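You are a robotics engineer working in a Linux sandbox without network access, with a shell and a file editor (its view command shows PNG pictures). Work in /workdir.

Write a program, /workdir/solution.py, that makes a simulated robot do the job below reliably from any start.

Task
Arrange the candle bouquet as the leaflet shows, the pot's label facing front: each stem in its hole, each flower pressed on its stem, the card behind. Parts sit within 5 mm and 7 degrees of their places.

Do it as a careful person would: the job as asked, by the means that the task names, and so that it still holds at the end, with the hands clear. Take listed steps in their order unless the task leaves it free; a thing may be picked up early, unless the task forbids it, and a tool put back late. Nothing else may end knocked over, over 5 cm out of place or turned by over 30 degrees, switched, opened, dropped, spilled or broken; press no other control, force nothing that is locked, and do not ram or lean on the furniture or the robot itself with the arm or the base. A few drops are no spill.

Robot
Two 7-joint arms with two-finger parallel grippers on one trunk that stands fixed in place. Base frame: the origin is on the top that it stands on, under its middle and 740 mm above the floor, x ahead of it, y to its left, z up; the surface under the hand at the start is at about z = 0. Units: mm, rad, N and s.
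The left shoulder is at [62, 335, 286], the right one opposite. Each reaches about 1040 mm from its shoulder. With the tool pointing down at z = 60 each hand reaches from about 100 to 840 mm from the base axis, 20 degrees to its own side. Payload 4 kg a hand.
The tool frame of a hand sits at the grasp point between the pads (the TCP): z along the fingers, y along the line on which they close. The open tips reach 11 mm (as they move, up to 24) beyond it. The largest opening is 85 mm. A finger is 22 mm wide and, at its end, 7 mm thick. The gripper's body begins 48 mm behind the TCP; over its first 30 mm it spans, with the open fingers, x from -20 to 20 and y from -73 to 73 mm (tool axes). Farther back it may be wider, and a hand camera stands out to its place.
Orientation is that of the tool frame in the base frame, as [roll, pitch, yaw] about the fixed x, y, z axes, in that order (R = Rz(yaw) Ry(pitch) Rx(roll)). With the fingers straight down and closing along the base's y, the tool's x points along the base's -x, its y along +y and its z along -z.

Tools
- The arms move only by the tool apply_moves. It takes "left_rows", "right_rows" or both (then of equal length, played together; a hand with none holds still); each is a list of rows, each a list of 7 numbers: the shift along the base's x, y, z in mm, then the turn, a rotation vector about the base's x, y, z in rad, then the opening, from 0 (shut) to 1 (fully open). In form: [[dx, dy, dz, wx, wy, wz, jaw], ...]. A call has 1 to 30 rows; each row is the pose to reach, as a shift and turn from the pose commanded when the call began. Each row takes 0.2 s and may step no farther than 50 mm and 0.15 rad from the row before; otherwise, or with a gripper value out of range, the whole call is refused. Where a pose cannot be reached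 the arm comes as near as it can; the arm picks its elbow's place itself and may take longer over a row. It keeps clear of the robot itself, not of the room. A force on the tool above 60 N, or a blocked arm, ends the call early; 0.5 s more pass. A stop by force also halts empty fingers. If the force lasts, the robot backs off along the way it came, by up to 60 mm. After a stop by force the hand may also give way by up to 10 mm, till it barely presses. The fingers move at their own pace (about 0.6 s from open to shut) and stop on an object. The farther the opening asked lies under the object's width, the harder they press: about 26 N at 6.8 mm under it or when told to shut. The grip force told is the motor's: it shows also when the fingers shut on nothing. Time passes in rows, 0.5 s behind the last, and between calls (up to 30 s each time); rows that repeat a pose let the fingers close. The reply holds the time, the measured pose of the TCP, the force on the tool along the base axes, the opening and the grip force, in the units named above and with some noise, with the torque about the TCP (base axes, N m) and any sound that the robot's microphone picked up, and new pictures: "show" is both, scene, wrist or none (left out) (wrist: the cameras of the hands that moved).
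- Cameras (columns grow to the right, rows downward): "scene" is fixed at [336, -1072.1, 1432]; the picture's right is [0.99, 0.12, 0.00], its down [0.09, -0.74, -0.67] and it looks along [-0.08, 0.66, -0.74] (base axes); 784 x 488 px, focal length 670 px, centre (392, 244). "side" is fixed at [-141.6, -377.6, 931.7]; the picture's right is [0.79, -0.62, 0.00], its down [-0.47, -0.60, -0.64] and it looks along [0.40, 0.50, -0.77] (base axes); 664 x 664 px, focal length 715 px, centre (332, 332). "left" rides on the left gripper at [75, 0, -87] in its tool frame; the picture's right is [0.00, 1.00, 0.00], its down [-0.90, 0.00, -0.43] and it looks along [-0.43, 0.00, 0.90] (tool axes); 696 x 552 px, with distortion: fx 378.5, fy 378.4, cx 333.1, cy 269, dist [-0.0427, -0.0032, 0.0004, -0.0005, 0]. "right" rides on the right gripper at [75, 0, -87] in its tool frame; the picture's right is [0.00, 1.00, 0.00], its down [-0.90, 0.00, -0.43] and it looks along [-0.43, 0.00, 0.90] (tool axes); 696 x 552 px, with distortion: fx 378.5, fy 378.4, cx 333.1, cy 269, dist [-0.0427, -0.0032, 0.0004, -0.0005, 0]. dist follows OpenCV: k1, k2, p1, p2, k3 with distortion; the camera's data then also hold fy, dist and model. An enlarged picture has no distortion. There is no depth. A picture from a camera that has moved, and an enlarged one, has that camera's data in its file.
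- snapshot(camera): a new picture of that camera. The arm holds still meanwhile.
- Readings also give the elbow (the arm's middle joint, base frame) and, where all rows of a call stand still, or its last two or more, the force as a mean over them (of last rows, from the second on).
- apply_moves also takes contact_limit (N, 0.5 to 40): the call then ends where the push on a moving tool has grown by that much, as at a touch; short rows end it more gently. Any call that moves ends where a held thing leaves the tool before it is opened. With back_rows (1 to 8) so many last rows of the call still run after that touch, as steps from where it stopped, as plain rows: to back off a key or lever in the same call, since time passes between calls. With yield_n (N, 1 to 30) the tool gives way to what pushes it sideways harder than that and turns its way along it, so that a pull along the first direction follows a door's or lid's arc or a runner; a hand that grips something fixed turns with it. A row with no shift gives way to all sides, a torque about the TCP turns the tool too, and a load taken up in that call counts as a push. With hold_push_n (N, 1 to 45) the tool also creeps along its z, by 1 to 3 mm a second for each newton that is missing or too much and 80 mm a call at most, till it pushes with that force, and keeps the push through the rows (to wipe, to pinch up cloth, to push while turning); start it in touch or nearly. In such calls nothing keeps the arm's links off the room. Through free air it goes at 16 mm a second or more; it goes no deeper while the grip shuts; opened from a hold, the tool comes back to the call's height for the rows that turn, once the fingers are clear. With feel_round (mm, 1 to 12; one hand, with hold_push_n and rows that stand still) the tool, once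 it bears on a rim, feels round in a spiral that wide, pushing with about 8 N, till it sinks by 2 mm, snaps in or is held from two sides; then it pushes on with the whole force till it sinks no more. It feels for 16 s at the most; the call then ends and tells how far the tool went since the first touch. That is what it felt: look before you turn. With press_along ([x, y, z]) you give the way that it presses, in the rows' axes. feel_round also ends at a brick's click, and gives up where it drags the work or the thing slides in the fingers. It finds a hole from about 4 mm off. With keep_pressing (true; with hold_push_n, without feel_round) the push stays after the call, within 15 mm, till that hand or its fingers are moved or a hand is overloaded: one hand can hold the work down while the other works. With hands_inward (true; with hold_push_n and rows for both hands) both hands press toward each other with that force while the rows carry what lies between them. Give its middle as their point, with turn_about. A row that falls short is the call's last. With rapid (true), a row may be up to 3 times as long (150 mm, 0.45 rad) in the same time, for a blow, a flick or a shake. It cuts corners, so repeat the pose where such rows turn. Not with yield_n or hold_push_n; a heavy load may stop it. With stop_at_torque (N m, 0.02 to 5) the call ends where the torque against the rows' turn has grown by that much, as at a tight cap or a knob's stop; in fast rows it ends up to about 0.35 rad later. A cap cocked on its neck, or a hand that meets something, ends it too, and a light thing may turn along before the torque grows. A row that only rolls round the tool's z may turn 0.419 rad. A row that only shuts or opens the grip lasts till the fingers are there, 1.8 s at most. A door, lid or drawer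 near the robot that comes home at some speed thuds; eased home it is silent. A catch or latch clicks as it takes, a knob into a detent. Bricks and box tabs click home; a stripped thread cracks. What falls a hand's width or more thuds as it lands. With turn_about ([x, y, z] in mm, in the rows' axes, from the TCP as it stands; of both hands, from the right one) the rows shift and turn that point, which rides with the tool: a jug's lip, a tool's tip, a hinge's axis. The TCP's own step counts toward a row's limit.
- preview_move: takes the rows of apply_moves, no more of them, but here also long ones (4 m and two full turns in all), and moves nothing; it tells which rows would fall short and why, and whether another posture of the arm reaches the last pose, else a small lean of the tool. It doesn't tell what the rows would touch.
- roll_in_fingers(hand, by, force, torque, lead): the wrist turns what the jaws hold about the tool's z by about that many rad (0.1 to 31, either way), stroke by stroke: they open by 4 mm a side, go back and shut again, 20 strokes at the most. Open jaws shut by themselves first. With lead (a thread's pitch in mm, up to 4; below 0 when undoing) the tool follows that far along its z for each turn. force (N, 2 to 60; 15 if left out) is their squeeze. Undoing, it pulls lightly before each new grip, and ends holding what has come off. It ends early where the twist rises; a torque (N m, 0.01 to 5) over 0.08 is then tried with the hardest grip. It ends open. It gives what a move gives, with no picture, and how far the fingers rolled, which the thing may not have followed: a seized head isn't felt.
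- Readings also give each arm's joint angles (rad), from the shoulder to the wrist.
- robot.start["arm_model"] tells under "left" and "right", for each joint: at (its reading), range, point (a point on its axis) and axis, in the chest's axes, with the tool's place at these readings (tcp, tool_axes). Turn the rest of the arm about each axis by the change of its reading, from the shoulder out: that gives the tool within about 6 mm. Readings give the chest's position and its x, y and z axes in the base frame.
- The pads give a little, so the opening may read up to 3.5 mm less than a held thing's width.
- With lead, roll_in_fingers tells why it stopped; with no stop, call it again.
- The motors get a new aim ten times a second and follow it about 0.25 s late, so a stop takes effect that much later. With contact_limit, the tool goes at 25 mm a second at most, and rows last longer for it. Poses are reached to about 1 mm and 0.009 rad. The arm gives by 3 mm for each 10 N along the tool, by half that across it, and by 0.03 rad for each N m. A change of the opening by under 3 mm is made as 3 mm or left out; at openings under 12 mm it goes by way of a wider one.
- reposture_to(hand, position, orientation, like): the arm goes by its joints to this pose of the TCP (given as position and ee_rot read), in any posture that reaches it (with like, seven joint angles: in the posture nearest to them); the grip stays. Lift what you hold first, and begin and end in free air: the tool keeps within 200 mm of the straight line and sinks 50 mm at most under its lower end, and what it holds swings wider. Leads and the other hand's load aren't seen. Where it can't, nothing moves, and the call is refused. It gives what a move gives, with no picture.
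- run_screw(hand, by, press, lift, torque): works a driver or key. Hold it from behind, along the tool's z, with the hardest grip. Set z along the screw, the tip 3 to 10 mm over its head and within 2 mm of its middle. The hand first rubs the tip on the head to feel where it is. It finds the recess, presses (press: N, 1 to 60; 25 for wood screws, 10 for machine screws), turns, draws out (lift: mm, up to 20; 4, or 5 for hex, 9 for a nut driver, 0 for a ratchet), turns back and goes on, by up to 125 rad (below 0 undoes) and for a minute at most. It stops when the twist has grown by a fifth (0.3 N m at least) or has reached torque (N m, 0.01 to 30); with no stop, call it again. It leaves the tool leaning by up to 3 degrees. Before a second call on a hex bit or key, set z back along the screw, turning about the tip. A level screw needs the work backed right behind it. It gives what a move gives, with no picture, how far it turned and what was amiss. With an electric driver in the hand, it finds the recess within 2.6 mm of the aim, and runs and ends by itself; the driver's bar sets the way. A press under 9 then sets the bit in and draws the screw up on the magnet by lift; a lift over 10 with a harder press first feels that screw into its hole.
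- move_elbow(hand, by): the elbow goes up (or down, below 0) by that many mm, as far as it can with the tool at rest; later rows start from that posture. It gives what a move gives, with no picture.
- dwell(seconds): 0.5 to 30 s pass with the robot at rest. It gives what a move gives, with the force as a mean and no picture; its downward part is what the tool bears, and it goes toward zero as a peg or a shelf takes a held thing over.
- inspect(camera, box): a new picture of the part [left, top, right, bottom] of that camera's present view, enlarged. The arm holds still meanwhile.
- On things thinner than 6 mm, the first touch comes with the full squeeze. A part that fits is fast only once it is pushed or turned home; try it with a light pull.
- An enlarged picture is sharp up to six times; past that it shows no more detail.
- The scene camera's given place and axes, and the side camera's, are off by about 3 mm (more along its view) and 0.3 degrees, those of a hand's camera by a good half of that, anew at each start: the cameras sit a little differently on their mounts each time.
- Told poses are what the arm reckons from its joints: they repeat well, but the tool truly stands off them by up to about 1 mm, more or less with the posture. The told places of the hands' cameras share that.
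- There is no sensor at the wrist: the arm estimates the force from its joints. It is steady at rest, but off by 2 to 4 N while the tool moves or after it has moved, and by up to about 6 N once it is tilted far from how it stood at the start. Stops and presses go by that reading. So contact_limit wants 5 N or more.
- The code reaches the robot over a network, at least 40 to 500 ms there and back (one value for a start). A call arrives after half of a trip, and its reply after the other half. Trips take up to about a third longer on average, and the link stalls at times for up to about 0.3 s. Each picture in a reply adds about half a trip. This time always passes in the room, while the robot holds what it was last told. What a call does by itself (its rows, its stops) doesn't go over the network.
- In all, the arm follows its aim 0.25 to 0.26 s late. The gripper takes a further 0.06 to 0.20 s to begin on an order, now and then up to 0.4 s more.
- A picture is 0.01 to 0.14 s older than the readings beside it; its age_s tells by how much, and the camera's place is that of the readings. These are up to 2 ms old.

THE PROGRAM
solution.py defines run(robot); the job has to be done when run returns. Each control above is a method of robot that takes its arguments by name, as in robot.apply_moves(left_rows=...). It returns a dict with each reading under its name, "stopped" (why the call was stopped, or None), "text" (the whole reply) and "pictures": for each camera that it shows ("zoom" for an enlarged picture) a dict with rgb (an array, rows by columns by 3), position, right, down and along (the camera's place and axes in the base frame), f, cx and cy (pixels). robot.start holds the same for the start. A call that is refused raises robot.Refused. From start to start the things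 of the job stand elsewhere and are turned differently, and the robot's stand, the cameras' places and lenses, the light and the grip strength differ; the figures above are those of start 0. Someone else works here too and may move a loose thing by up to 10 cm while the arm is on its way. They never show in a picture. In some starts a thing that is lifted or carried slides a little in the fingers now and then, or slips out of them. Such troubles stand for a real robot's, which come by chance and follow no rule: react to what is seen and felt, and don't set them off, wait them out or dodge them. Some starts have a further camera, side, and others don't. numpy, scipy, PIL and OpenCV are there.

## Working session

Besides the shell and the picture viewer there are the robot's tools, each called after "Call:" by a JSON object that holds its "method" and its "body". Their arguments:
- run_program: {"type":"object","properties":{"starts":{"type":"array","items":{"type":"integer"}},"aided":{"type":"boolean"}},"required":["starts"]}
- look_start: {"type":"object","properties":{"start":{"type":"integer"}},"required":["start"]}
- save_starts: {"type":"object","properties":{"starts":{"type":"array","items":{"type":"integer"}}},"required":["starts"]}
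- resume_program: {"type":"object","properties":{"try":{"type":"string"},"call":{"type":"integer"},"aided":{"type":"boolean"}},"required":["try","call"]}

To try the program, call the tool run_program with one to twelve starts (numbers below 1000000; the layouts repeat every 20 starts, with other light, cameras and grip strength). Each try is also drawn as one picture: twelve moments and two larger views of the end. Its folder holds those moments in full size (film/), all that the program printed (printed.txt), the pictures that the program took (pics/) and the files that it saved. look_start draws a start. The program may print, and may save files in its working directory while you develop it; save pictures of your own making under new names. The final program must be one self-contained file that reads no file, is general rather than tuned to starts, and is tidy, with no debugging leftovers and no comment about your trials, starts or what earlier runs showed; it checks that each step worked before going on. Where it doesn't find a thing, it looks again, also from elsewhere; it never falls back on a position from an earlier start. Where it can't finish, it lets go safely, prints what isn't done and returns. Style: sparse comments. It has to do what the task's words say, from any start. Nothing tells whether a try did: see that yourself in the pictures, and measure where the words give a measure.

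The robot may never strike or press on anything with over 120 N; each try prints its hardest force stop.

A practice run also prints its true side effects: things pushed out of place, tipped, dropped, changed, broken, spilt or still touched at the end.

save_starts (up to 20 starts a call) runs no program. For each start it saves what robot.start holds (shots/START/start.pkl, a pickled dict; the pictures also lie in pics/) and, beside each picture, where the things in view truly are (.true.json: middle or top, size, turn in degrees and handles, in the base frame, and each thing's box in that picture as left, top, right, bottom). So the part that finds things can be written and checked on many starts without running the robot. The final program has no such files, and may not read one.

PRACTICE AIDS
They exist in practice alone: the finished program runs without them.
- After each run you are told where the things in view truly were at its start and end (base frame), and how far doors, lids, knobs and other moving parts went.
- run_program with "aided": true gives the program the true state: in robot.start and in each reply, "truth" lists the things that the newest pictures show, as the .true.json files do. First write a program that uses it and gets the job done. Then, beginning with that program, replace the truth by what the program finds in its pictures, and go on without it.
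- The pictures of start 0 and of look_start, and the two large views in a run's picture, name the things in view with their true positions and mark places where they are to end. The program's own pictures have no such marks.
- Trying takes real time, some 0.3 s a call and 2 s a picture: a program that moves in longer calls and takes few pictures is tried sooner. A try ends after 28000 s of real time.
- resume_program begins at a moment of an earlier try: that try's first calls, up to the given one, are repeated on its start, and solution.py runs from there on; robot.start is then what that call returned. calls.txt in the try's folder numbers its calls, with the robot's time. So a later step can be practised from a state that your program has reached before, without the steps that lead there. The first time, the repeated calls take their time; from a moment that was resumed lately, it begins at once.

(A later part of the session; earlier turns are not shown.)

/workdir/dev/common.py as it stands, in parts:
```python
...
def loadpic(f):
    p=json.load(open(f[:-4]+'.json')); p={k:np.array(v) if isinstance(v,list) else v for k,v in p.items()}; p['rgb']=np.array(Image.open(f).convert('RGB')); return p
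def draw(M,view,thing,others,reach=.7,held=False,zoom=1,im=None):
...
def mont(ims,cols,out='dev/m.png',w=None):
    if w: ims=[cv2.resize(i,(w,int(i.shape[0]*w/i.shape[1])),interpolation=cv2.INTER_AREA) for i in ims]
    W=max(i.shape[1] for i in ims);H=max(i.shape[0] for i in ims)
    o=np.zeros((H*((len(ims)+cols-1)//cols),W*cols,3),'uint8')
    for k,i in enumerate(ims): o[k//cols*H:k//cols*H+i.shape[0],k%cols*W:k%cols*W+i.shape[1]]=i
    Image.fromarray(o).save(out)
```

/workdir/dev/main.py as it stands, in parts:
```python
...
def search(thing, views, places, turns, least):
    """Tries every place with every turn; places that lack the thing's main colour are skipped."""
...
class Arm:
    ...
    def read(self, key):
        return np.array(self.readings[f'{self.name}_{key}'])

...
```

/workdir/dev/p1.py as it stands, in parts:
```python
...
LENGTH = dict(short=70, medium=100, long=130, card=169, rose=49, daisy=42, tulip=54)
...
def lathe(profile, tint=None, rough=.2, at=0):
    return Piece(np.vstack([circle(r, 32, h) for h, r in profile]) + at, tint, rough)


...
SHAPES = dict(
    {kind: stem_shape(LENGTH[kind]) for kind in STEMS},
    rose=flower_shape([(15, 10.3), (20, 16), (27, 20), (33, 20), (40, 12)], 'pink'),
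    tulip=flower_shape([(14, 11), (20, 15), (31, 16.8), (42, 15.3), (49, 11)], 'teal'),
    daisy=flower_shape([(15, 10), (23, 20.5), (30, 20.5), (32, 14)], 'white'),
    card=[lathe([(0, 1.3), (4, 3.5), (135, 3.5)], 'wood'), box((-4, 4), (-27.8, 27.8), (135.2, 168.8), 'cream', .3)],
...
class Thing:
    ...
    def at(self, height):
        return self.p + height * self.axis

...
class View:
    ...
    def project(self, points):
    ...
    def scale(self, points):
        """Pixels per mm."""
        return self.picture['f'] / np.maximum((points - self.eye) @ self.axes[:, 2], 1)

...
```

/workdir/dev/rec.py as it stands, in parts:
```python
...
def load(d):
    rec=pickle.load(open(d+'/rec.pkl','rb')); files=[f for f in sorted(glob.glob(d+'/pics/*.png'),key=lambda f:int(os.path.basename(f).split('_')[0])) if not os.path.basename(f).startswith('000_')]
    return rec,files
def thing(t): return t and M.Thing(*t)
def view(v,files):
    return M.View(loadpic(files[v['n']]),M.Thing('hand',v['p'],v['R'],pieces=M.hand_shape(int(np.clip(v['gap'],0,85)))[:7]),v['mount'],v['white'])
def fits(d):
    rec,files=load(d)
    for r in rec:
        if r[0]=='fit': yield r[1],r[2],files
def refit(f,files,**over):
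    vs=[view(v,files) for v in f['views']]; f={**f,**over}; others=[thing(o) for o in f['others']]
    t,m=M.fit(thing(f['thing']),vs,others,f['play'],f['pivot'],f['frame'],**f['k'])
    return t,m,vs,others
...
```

```bash
cd /workdir; cat > dev/t4.py <<'E'
import sys; sys.path.insert(0,'dev')
from rec import *
ims=[]
for d in ['runs/015_start21','runs/015_start27']:
  n=0
  for tag,f,files in fits(d):
    if tag=='check_load' and f['thing'][0] in('short','long') and n<4:
        n+=1
        if n in (2,3): continue
        v=view(f['views'][0],files); t=thing(f['out'])
        for h in (2,M.LENGTH[t.kind]-10):
            c=v.project(t.at(h)[None])[0]; s=v.scale(t.at(h)); r=int(11*s); z=380/(2*r)
            im=draw(M,v,t,[],zoom=z); c=(c*z).astype(int)
            im=np.pad(im,((190,190),(190,190),(0,0)))[c[1]:c[1]+380,c[0]:c[0]+380]; ims.append(im)
mont(ims,4)
rec,files=load('runs/015_start21')
mont([loadpic(f)['rgb'] for f in files[2:10]],4,'dev/m2.png',w=390)
E
python3 dev/t4.py
```

```text
(no output)
```

View /workdir/dev/m.png

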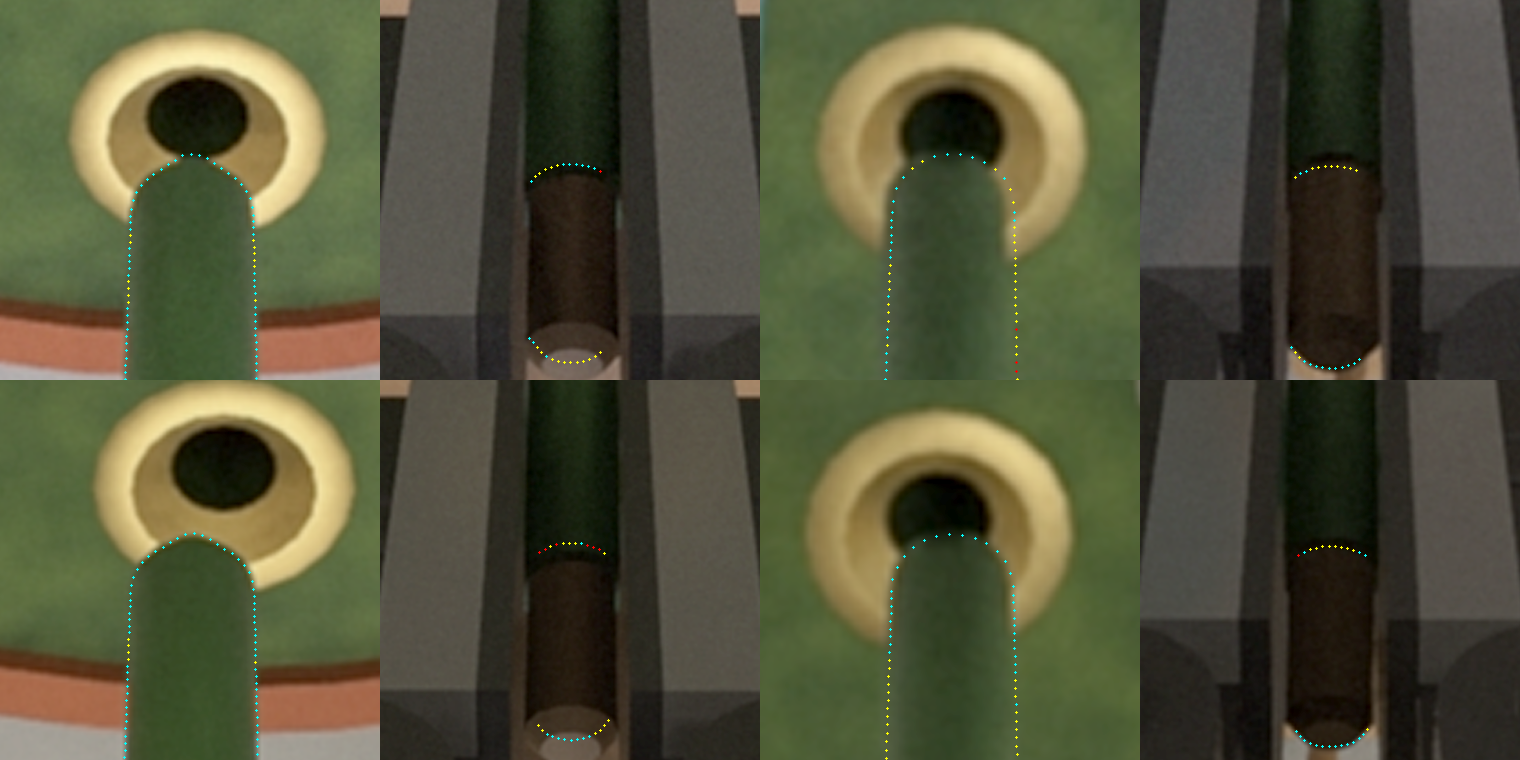

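View /workdir/dev/m2.png

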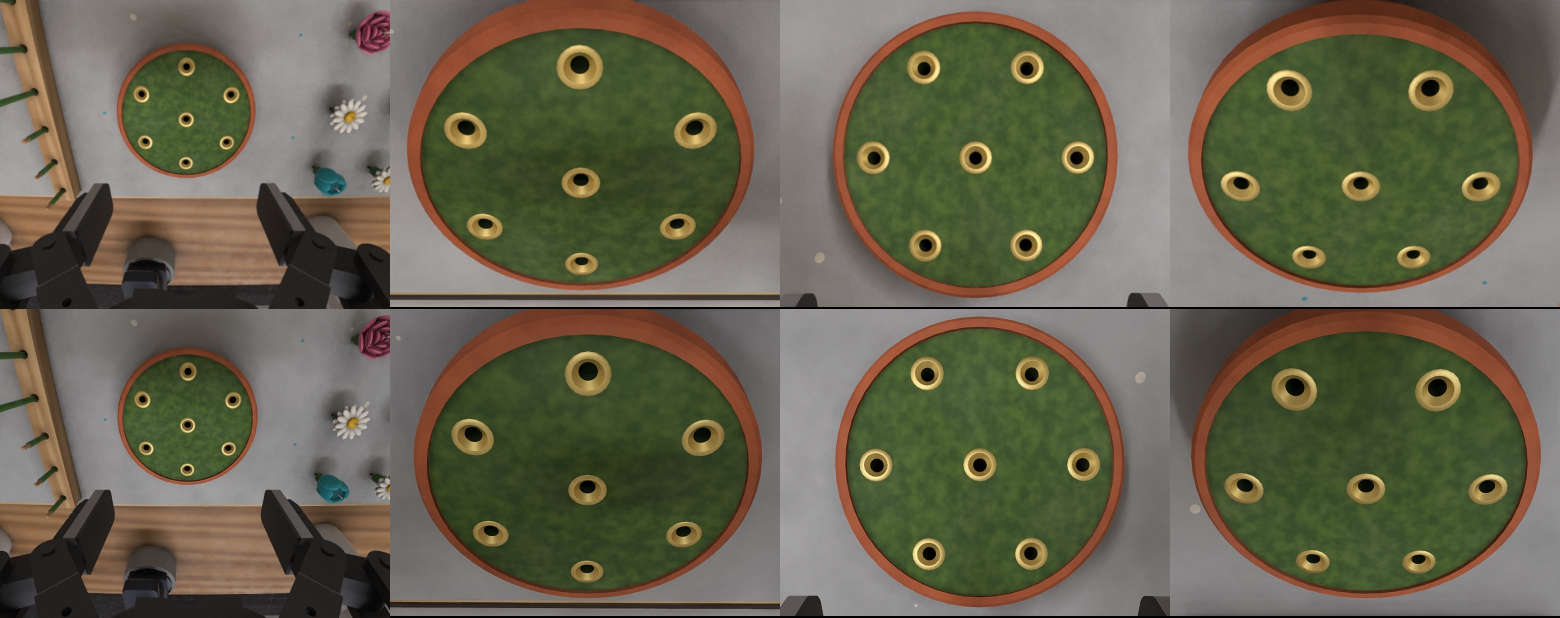

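```bash
cd /workdir; cat > dev/t5.py <<'E'
import sys; sys.path.insert(0,'dev')
from rec import *
F=[(tag,f,files) for d in ['runs/015_start21','runs/015_start27','runs/015_start23'] for tag,f,files in fits(d) if tag=='check_load' and f['thing'][0] in M.STEMS]
def go(name,foot,tip,r,ch):
    for k in M.STEMS:
        L=M.LENGTH[k]; M.SHAPES[k]=[M.lathe(foot+[(L-tip,3.5)],'green'),M.lathe([(L-tip,r),(L-ch,r),(L,1.7)],'wood')]
    out={k:[] for k in M.STEMS}
    for tag,f,files in F:
        t,m,vs,o=refit(f,files); R=f['frame']; p0=thing(f['thing'])
        out[t.kind].append([m[0],*((t.p-p0.p)@R)[[0,2]],*((t.top-p0.top)@R)[[0]],(t.at(M.LENGTH[t.kind]/2)-f['truth']['centre'])[2]])
    print(name,foot,tip,r,ch,*[f"{k} {np.mean(v,0)}" for k,v in out.items()],flush=True)
go('a',[(0,1.3),(4,3.5)],10,2.5,1)
go('b',[(0,1.3),(4,3.5)],10,3,1.5)
go('c',[(0,1.3),(4,3.5)],9,3,1.5)
go('d',[(0,1.3),(5,3.5)],10,3,1.5)
go('e',[(0,1.2),(6,3.5)],10,3,1.5)
E
python3 dev/t5.py
```

```text
a [(0, 1.3), (4, 3.5)] 10 2.5 1 short [ 0.83 -1.19  2.29 -0.33 -2.02] medium [ 0.81 -1.21  2.2   0.11 -1.72] long [ 0.66  0.92  0.34 -0.53 -0.66]
b [(0, 1.3), (4, 3.5)] 10 3 1.5 short [ 0.82 -0.88  1.5  -0.33 -1.34] medium [ 0.82 -0.97  1.38  0.22 -0.99] long [ 0.67  0.93  0.34 -0.61 -0.66]
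c [(0, 1.3), (4, 3.5)] 9 3 1.5 short [ 0.85 -1.37  2.78 -0.15 -2.45] medium [ 0.83 -1.27  2.39  0.39 -1.89] long [ 0.66  0.9   0.42 -0.22 -0.73]
d [(0, 1.3), (5, 3.5)] 10 3 1.5 short [ 0.81 -0.5   1.21 -0.34 -1.15] medium [ 0.82 -0.63  1.3   0.2  -0.99] long [ 0.66  1.26  0.25 -0.57 -0.66]
e [(0, 1.2), (6, 3.5)] 10 3 1.5 short [ 0.76 -0.18  1.18 -0.37 -1.21] medium [ 0.8  -0.17  1.1   0.18 -0.92] long [ 0.66  1.43  0.21 -0.55 -0.68]
```

```bash
cd /workdir; sed -i '/^go(/d' dev/t5.py; cat >> dev/t5.py <<'E'
go('f',[(0,1.3),(4.5,3.5)],11,3,1.5)
go('g',[(0,1.3),(4.5,3.5)],10.5,3.2,1.5)
go('h',[(0,1.3),(4.5,3.5)],11,3.2,2)
go('i',[(0,1.3),(4.5,3.5)],12,3.2,2)
E
python3 dev/t5.py
```

```text
f [(0, 1.3), (4.5, 3.5)] 11 3 1.5 short [ 0.81 -0.37  0.56 -0.56 -0.56] medium [ 0.83 -0.53  0.44 -0.22 -0.19] long [ 0.7   1.14  0.44 -1.15 -0.83]
g [(0, 1.3), (4.5, 3.5)] 10.5 3.2 1.5 short [ 0.84 -0.42  0.7  -0.47 -0.69] medium [ 0.84 -0.54  0.48 -0.03 -0.22] long [ 0.68  1.14  0.34 -0.81 -0.73]
h [(0, 1.3), (4.5, 3.5)] 11 3.2 2 short [ 0.83 -0.38  0.6  -0.62 -0.6 ] medium [ 0.83 -0.28 -0.39 -0.42  0.55] long [ 0.7   1.14  0.45 -1.25 -0.83]
i [(0, 1.3), (4.5, 3.5)] 12 3.2 2 short [ 0.81  0.08 -0.61 -0.68  0.45] medium [ 0.8  -0.17 -0.79 -0.2   0.9 ] long [ 0.66  1.23 -0.04 -1.08 -0.38]
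```

Call:
{"method": "save_starts", "body": {"starts": [1040,2041,3042,4043,5044,6045,7046,8047,9048,100049,200050,300051]}}

```text
shots/1040: start.pkl, pics/000_scene.true.json, pics/000_right.true.json, pics/000_left.true.json, pics/000_side.true.json
shots/2041: start.pkl, pics/000_scene.true.json, pics/000_right.true.json, pics/000_left.true.json, pics/000_side.true.json
shots/3042: start.pkl, pics/000_scene.true.json, pics/000_right.true.json, pics/000_left.true.json, pics/000_side.true.json
shots/4043: start.pkl, pics/000_scene.true.json, pics/000_right.true.json, pics/000_left.true.json, pics/000_side.true.json
shots/5044: start.pkl, pics/000_scene.true.json, pics/000_right.true.json, pics/000_left.true.json, pics/000_side.true.json
shots/6045: start.pkl, pics/000_scene.true.json, pics/000_right.true.json, pics/000_left.true.json, pics/000_side.true.json
shots/7046: start.pkl, pics/000_scene.true.json, pics/000_right.true.json, pics/000_left.true.json, pics/000_side.true.json
shots/8047: start.pkl, pics/000_scene.true.json, pics/000_right.true.json, pics/000_left.true.json, pics/000_side.true.json
shots/9048: start.pkl, pics/000_scene.true.json, pics/000_right.true.json, pics/000_left.true.json, pics/000_side.true.json
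shots/100049: start.pkl, pics/000_scene.true.json, pics/000_right.true.json, pics/000_left.true.json, pics/000_side.true.json
shots/200050: start.pkl, pics/000_scene.true.json, pics/000_right.true.json, pics/000_left.true.json, pics/000_side.true.json
shots/300051: start.pkl, pics/000_scene.true.json, pics/000_right.true.json, pics/000_left.true.json, pics/000_side.true.json
```

```bash
cd /workdir; cat > dev/t6.py <<'E'
import sys; sys.path.insert(0,'dev')
from common import *
ims=[]
for s in [1040, 2041, 3042, 4043, 5044, 6045, 7046, 8047, 9048, 100049, 200050, 300051]:
    best=None
    for cam in ('scene','side','left','right'):
        f=f'shots/{s}/pics/000_{cam}.png'
        if not os.path.exists(f): continue
        T=json.load(open(f[:-4]+'.true.json')); T=T if isinstance(T,list) else T.get('things')
        if cam=='scene':
            lf=[x for x in T if 'leaflet' in x['name']][0]; pot=[x for x in T if 'pot' in x['name']][0]; print(s,len(T),pot['centre'],pot['yaw'],lf['centre'],lf['yaw'],lf['size'])
        if cam!='side' and cam!='scene': continue
        p=loadpic(f); u,v=np.meshgrid(np.linspace(210,-210,390),np.linspace(1,0,300))
        c=np.array(lf['centre']); P=np.stack([c[0]-96+193*v,c[1]+u,265*v],-1)-p['position']
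        x=P@p['right']/(P@p['along'])*p['f']+p['cx']-.5; y=P@p['down']/(P@p['along'])*p['f']+p['cy']-.5
        im=cv2.remap(p['rgb'],x.astype('f'),y.astype('f'),cv2.INTER_CUBIC)
        if best is None or (cam=='side' and (im.sum(-1)>0).mean()>.9): best=im
    ims.append(best)
mont(ims,4)
E
python3 dev/t6.py
```

```text
1040 16 [315.0, 30.0, 44.0] -90.0 [585.0, 30.0, 133.0] -90.0 [420.0, 193.0, 265.0]
2041 16 [315.0, -70.0, 44.0] -90.0 [585.0, -102.0, 133.0] -90.0 [420.0, 193.0, 265.0]
3042 16 [365.0, 30.0, 44.0] -90.0 [635.0, 30.0, 133.0] -90.0 [420.0, 193.0, 265.0]
4043 16 [315.0, -20.0, 44.0] -90.0 [592.0, -14.0, 133.0] -90.0 [420.0, 193.0, 265.0]
5044 16 [315.0, -70.0, 44.0] -90.0 [587.0, -65.0, 133.0] -90.0 [420.0, 193.0, 265.0]
6045 16 [365.0, -70.0, 44.0] -90.0 [639.0, -98.0, 133.0] -90.0 [420.0, 193.0, 265.0]
7046 16 [315.0, -70.0, 44.0] -90.0 [589.0, -53.0, 133.0] -91.0 [420.0, 193.0, 265.0]
8047 16 [365.0, -20.0, 44.0] -90.0 [635.0, -20.0, 133.0] -90.0 [420.0, 193.0, 265.0]
9048 16 [365.0, -170.0, 44.0] -90.0 [635.0, -170.0, 133.0] -90.0 [420.0, 193.0, 265.0]
100049 16 [315.0, -120.0, 44.0] -90.0 [585.0, -120.0, 133.0] -90.0 [420.0, 193.0, 265.0]
200050 16 [315.0, -70.0, 44.0] -90.0 [585.0, -70.0, 133.0] -90.0 [420.0, 193.0, 265.0]
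300051 16 [365.0, -20.0, 44.0] -90.0 [635.0, -20.0, 133.0] -90.0 [420.0, 193.0, 265.0]
```

View /workdir/dev/m.png

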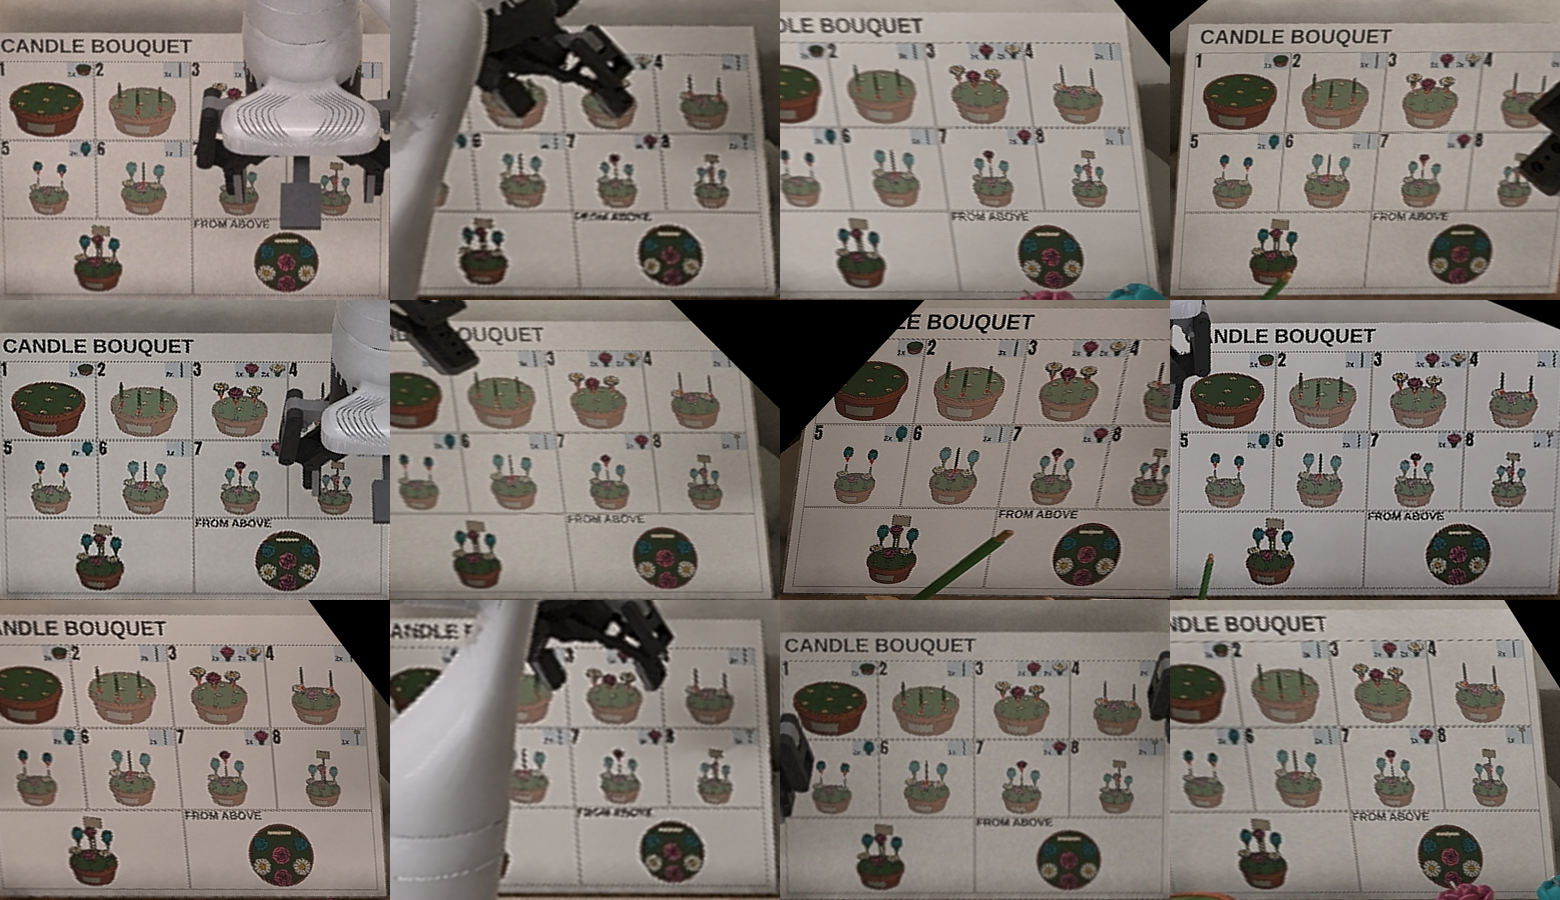

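```bash
cd /workdir; python3 - <<'E'
import re,glob
for d in sorted(glob.glob('runs/01[45]*')):
    L=open(d+'/log.txt').read().split('\n'); out=[]
    for i,l in enumerate(L):
        m=re.search(r"grip \['\w+', '(rose|daisy|tulip)'",l)
        if m:
            s=[]
            for k in L[i+1:i+6]:
                g=re.search(r'\. [lr] 3 .* g (\S+) (\S+)',k)
                if not g: break
                s.append(g[2]); gap=g[1]
            out.append(m[1][0]+':'+'/'.join(s[1:])+'@'+gap)
    if out: print(d[5:],*out)
E
grep -A16 "press_on" runs/015_start21/log.txt | head -36 | cut -c1-150 | sed 's/ q \[[^]]*\]//'
cat > dev/t7.py <<'E'
import sys; sys.path.insert(0,'dev')
from rec import *
import collections
T=collections.defaultdict(list); rg=np.random.default_rng(0)
for d in ['runs/015_start21','runs/015_start27']:
  for tag,f,files in fits(d):
    if tag not in('check_placed','pick','check_load','track_pot'): continue
    if tag=='track_pot' and rg.random()<.6: continue
    v=view(f['views'][0],files); t=thing(f['thing']); off=v.axes[:,0]*rg.choice([-1,1])*(20 if t.kind not in M.FLOWERS else 40)
    th=(t.kind,t.p+off,t.R,t.sunk); pv=None if f['pivot'] is None else f['pivot']+off
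    r,m,_,_=refit(f,files,thing=th,pivot=pv); T[tag,t.kind].append(m[0])
for k in sorted(T): print(k,np.round(T[k],2))
E
python3 dev/t7.py
```

```text
014_start0 r:12.3/15.5/23.1/23.5@40.3 d:12.3/16.1/23.3/22.9@41.4 d:9.5/16.0/24.8/24.8@42.5 t:12.9/19.6/19.4@34.0 t:9.6/15.9/22.9/22.8@31.8 r:12.3/19.3/19.6@42.2
014_start5 r:15.3/21.9/21.9@40.3 d:18.8/18.4@43.7 d:19.2/19.1@43.7 t:18.5/18.8@34.4 t:19.5/19.3@34.4 r:18.6/18.7@42.0
015_start21 r:15.7/24.5/24.4@41.6 d:19.4/18.5@43.6 d:10.9/22.2/22.0@42.0 t:11.4/26.6/26.5@33.2 t:15.4/24.7/24.7@34.0 r:15.2/24.5/24.3@41.6
015_start23 r:8.4/11.8/21.0/21.2@42.0 d:9.0/12.1/20.9/21.0@43.5 d:8.2/13.2/21.1/21.0@43.1 t:6.5/14.0/21.2/21.1@33.6 t:8.6/13.5/20.8/20.9@34.4 r:7.5/12.8/20.6/20.7@42.0
015_start24 r:18.4/18.2@42.1 d:18.2/18.5@43.6 d:14.8/24.6/24.0@40.7 t:17.2/17.2@33.5 t:14.7/21.2/21.4@32.0 r:20.1/20.0@42.1
015_start27 r:11.8/19.8/20.3@40.8 d:13.1/18.5/18.9@42.4 d:12.5/20.7/20.4@43.2 t:12.3/18.9/19.2@33.5 t:9.9/18.5/19.2@33.5 r:12.7/19.2/19.2@41.1
 234.9 press_on ['right', ('rose', 3)]
 236.5     . r 3 [ 410.9 -275.   171. ] F [ 0.2 -1.3 -1.4] g 41.6 24.7 
 239.1     . r 8 [257.9 -70.2 169.7] F [ 1.6 -1.2 -0.8] g 42.4 27.2 
 239.1   fit check_load rose pic [27] moved [-0.1 -0.6  0.3] tilt 0.6 match [97.] err [2.3 0.4 0.1] 1 0.2s
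 239.1   fit track_pot pot pic [28] moved [ 1.1 -0.  -0.7] tilt 0.0 match [100.] err [ 0.6 -0.4 29.2] 0 0.2s
 239.1   fit check_placed short pic [29] moved [-0.2  0.2 -0.2] tilt 1.3 match [96.] err [ 1.2  0.2 -0. ] 0 0.2s
 242.7     . r 1 [261.7 -69.2 152.9] F [ 1.6 -1.6 -0.1] g 42.4 27.0 
 243.8     . r 1 [261.4 -69.4 151.7] F [ 1.3 -0.2 -0.4] g 42.4 27.0 
 246.3     . r 8 [260.6 -69.6 136.5] F [ 0.5 -0.5 -1.2] g 42.4 26.9 
 247.3     . r 1 [260.  -70.3 137.7] F [ 0.4 -0.4 -1.4] g 42.4 26.8 
 249.0     . r 4 [259.6 -69.5 133. ] F [-0.5 -0.7  6.3] g 42.4 26.9 ['heard: snap']
 250.1     . r 1 [259.5 -69.6 133.5] F [ 0.  -0.3 -0.7] g 42.4 26.8 
 252.0     . r 3 [259.5 -69.6 133.5] F [ 0.2  0.  -1.4] g 58.4 0.2 
 253.7     . r 4 [259.8 -69.4 200.7] F [ 1.  -0.9 -0.4] g 58.4 0.0 
 253.7   fit check_placed rose pic [30] moved [-1.5 -0.3  0.3] tilt 1.8 match [91.] err [ 0.4  0.4 -1. ] 2 0.2s
 253.7 do [('daisy', 2)]
 253.7 pick [('daisy', 2)]
--
 268.8 press_on ['right', ('daisy', 2)]
 270.6     . r 3 [ 314.8 -276.6  186.6] F [ 0.5 -0.4 -1. ] g 43.6 18.9 
 273.3     . r 8 [288.6 -21.2 186.1] F [ 1.6 -1.2 -1.4] g 43.6 18.2 
 274.5     . r 1 [288.6 -22.7 166.4] F [ 3.6  0.  -1.1] g 43.6 18.9 
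 274.5   fit check_load daisy pic [32] moved [-0.3  0.  -0.3] tilt 0.9 match [91.] err [0.8 0.7 0.2] 3 0.2s
 274.5   fit track_pot pot pic [33] moved [-0.2 -0.2 -0.5] tilt 0.0 match [100.] err [ 0.5 -0.6 28.7] 0 0.4s
 274.5   fit check_placed short pic [34] moved [-0.3  0.1 -0.2] tilt 1.0 match [98.] err [ 1.  -0.5 -0.5] 0 0.2s
 278.1     . r 1 [289.6 -21.4 149.2] F [ 2.1 -0.8  0.1] g 44.0 19.8 
 280.6     . r 8 [289.7 -21.1 134.1] F [ 1.   1.1 -0.1] g 44.4 20.1 
 281.7     . r 1 [288.9 -22.  133.9] F [1.8 1.3 0.5] g 44.4 20.6 
 283.4     . r 4 [289.1 -22.  130.3] F [ 1.9 -0.8  5.9] g 44.4 21.3 
 284.7     . r 2 [289.  -21.5 129.3] F [ 1.5 -2.6  6.9] g 44.4 20.6 ['heard: snap']
 285.8     . r 1 [289.3 -21.7 129.9] F [ 1.6 -1.5 -2.7] g 44.4 20.6 
 287.5     . r 3 [289.3 -21.6 130. ] F [ 2.  -0.8 -2.2] g 60.8 0.1 
 289.1     . r 4 [289.4 -21.6 192.8] F [ 1.2  1.4 -1.8] g 60.8 0.1 
 289.1   fit check_placed daisy pic [35] moved [ 0.1 -0.6  0.1] tilt 0.8 match [88.] err [-0.1  0.1 -1.2] 2 0.2s
 289.1 do [('daisy', 4)]
--
('check_load', 'card') [0.18 0.09]
('check_load', 'daisy') [0.38 0.31 0.31 0.4 ]
('check_load', 'long') [0.09 0.2 ]
('check_load', 'medium') [0.19 0.1  0.18 0.11]
('check_load', 'rose') [0. 0. 0. 0.]
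('check_load', 'short') [0.03 0.05 0.   0.01 0.06 0.1 ]
('check_load', 'tulip') [0.18 0.   0.17 0.  ]
('check_placed', 'card') [0.04 0.18]
('check_placed', 'daisy') [0.09 0.07 0.03 0.07]
('check_placed', 'long') [0.1  0.13 0.1  0.16]
('check_placed', 'medium') [0.22 0.07 0.18 0.05 0.22 0.07 0.17 0.08]
('check_placed', 'rose') [0.12 0.3  0.06 0.26]
('check_placed', 'short') [0.06 0.   0.   0.   0.   0.   0.07 0.   0.   0.   0.   0.  ]
('check_placed', 'tulip') [0.11 0.   0.09 0.  ]
('pick', 'card') [0.45 0.3 ]
('pick', 'daisy') [0.24 0.6  0.23 0.49]
('pick', 'long') [0.89 0.96]
('pick', 'medium') [0.9  0.09 0.16 0.1 ]
('pick', 'rose') [0.19 0.19 0.15 0.18]
('pick', 'short') [0.9  0.   0.86 0.66 0.92 0.  ]
('pick', 'tulip') [0.   0.11 0.   0.  ]
('track_pot', 'pot') [0.41 1.   0.09 0.1  0.11 0.09 0.07 0.08 0.28 0.11]
```

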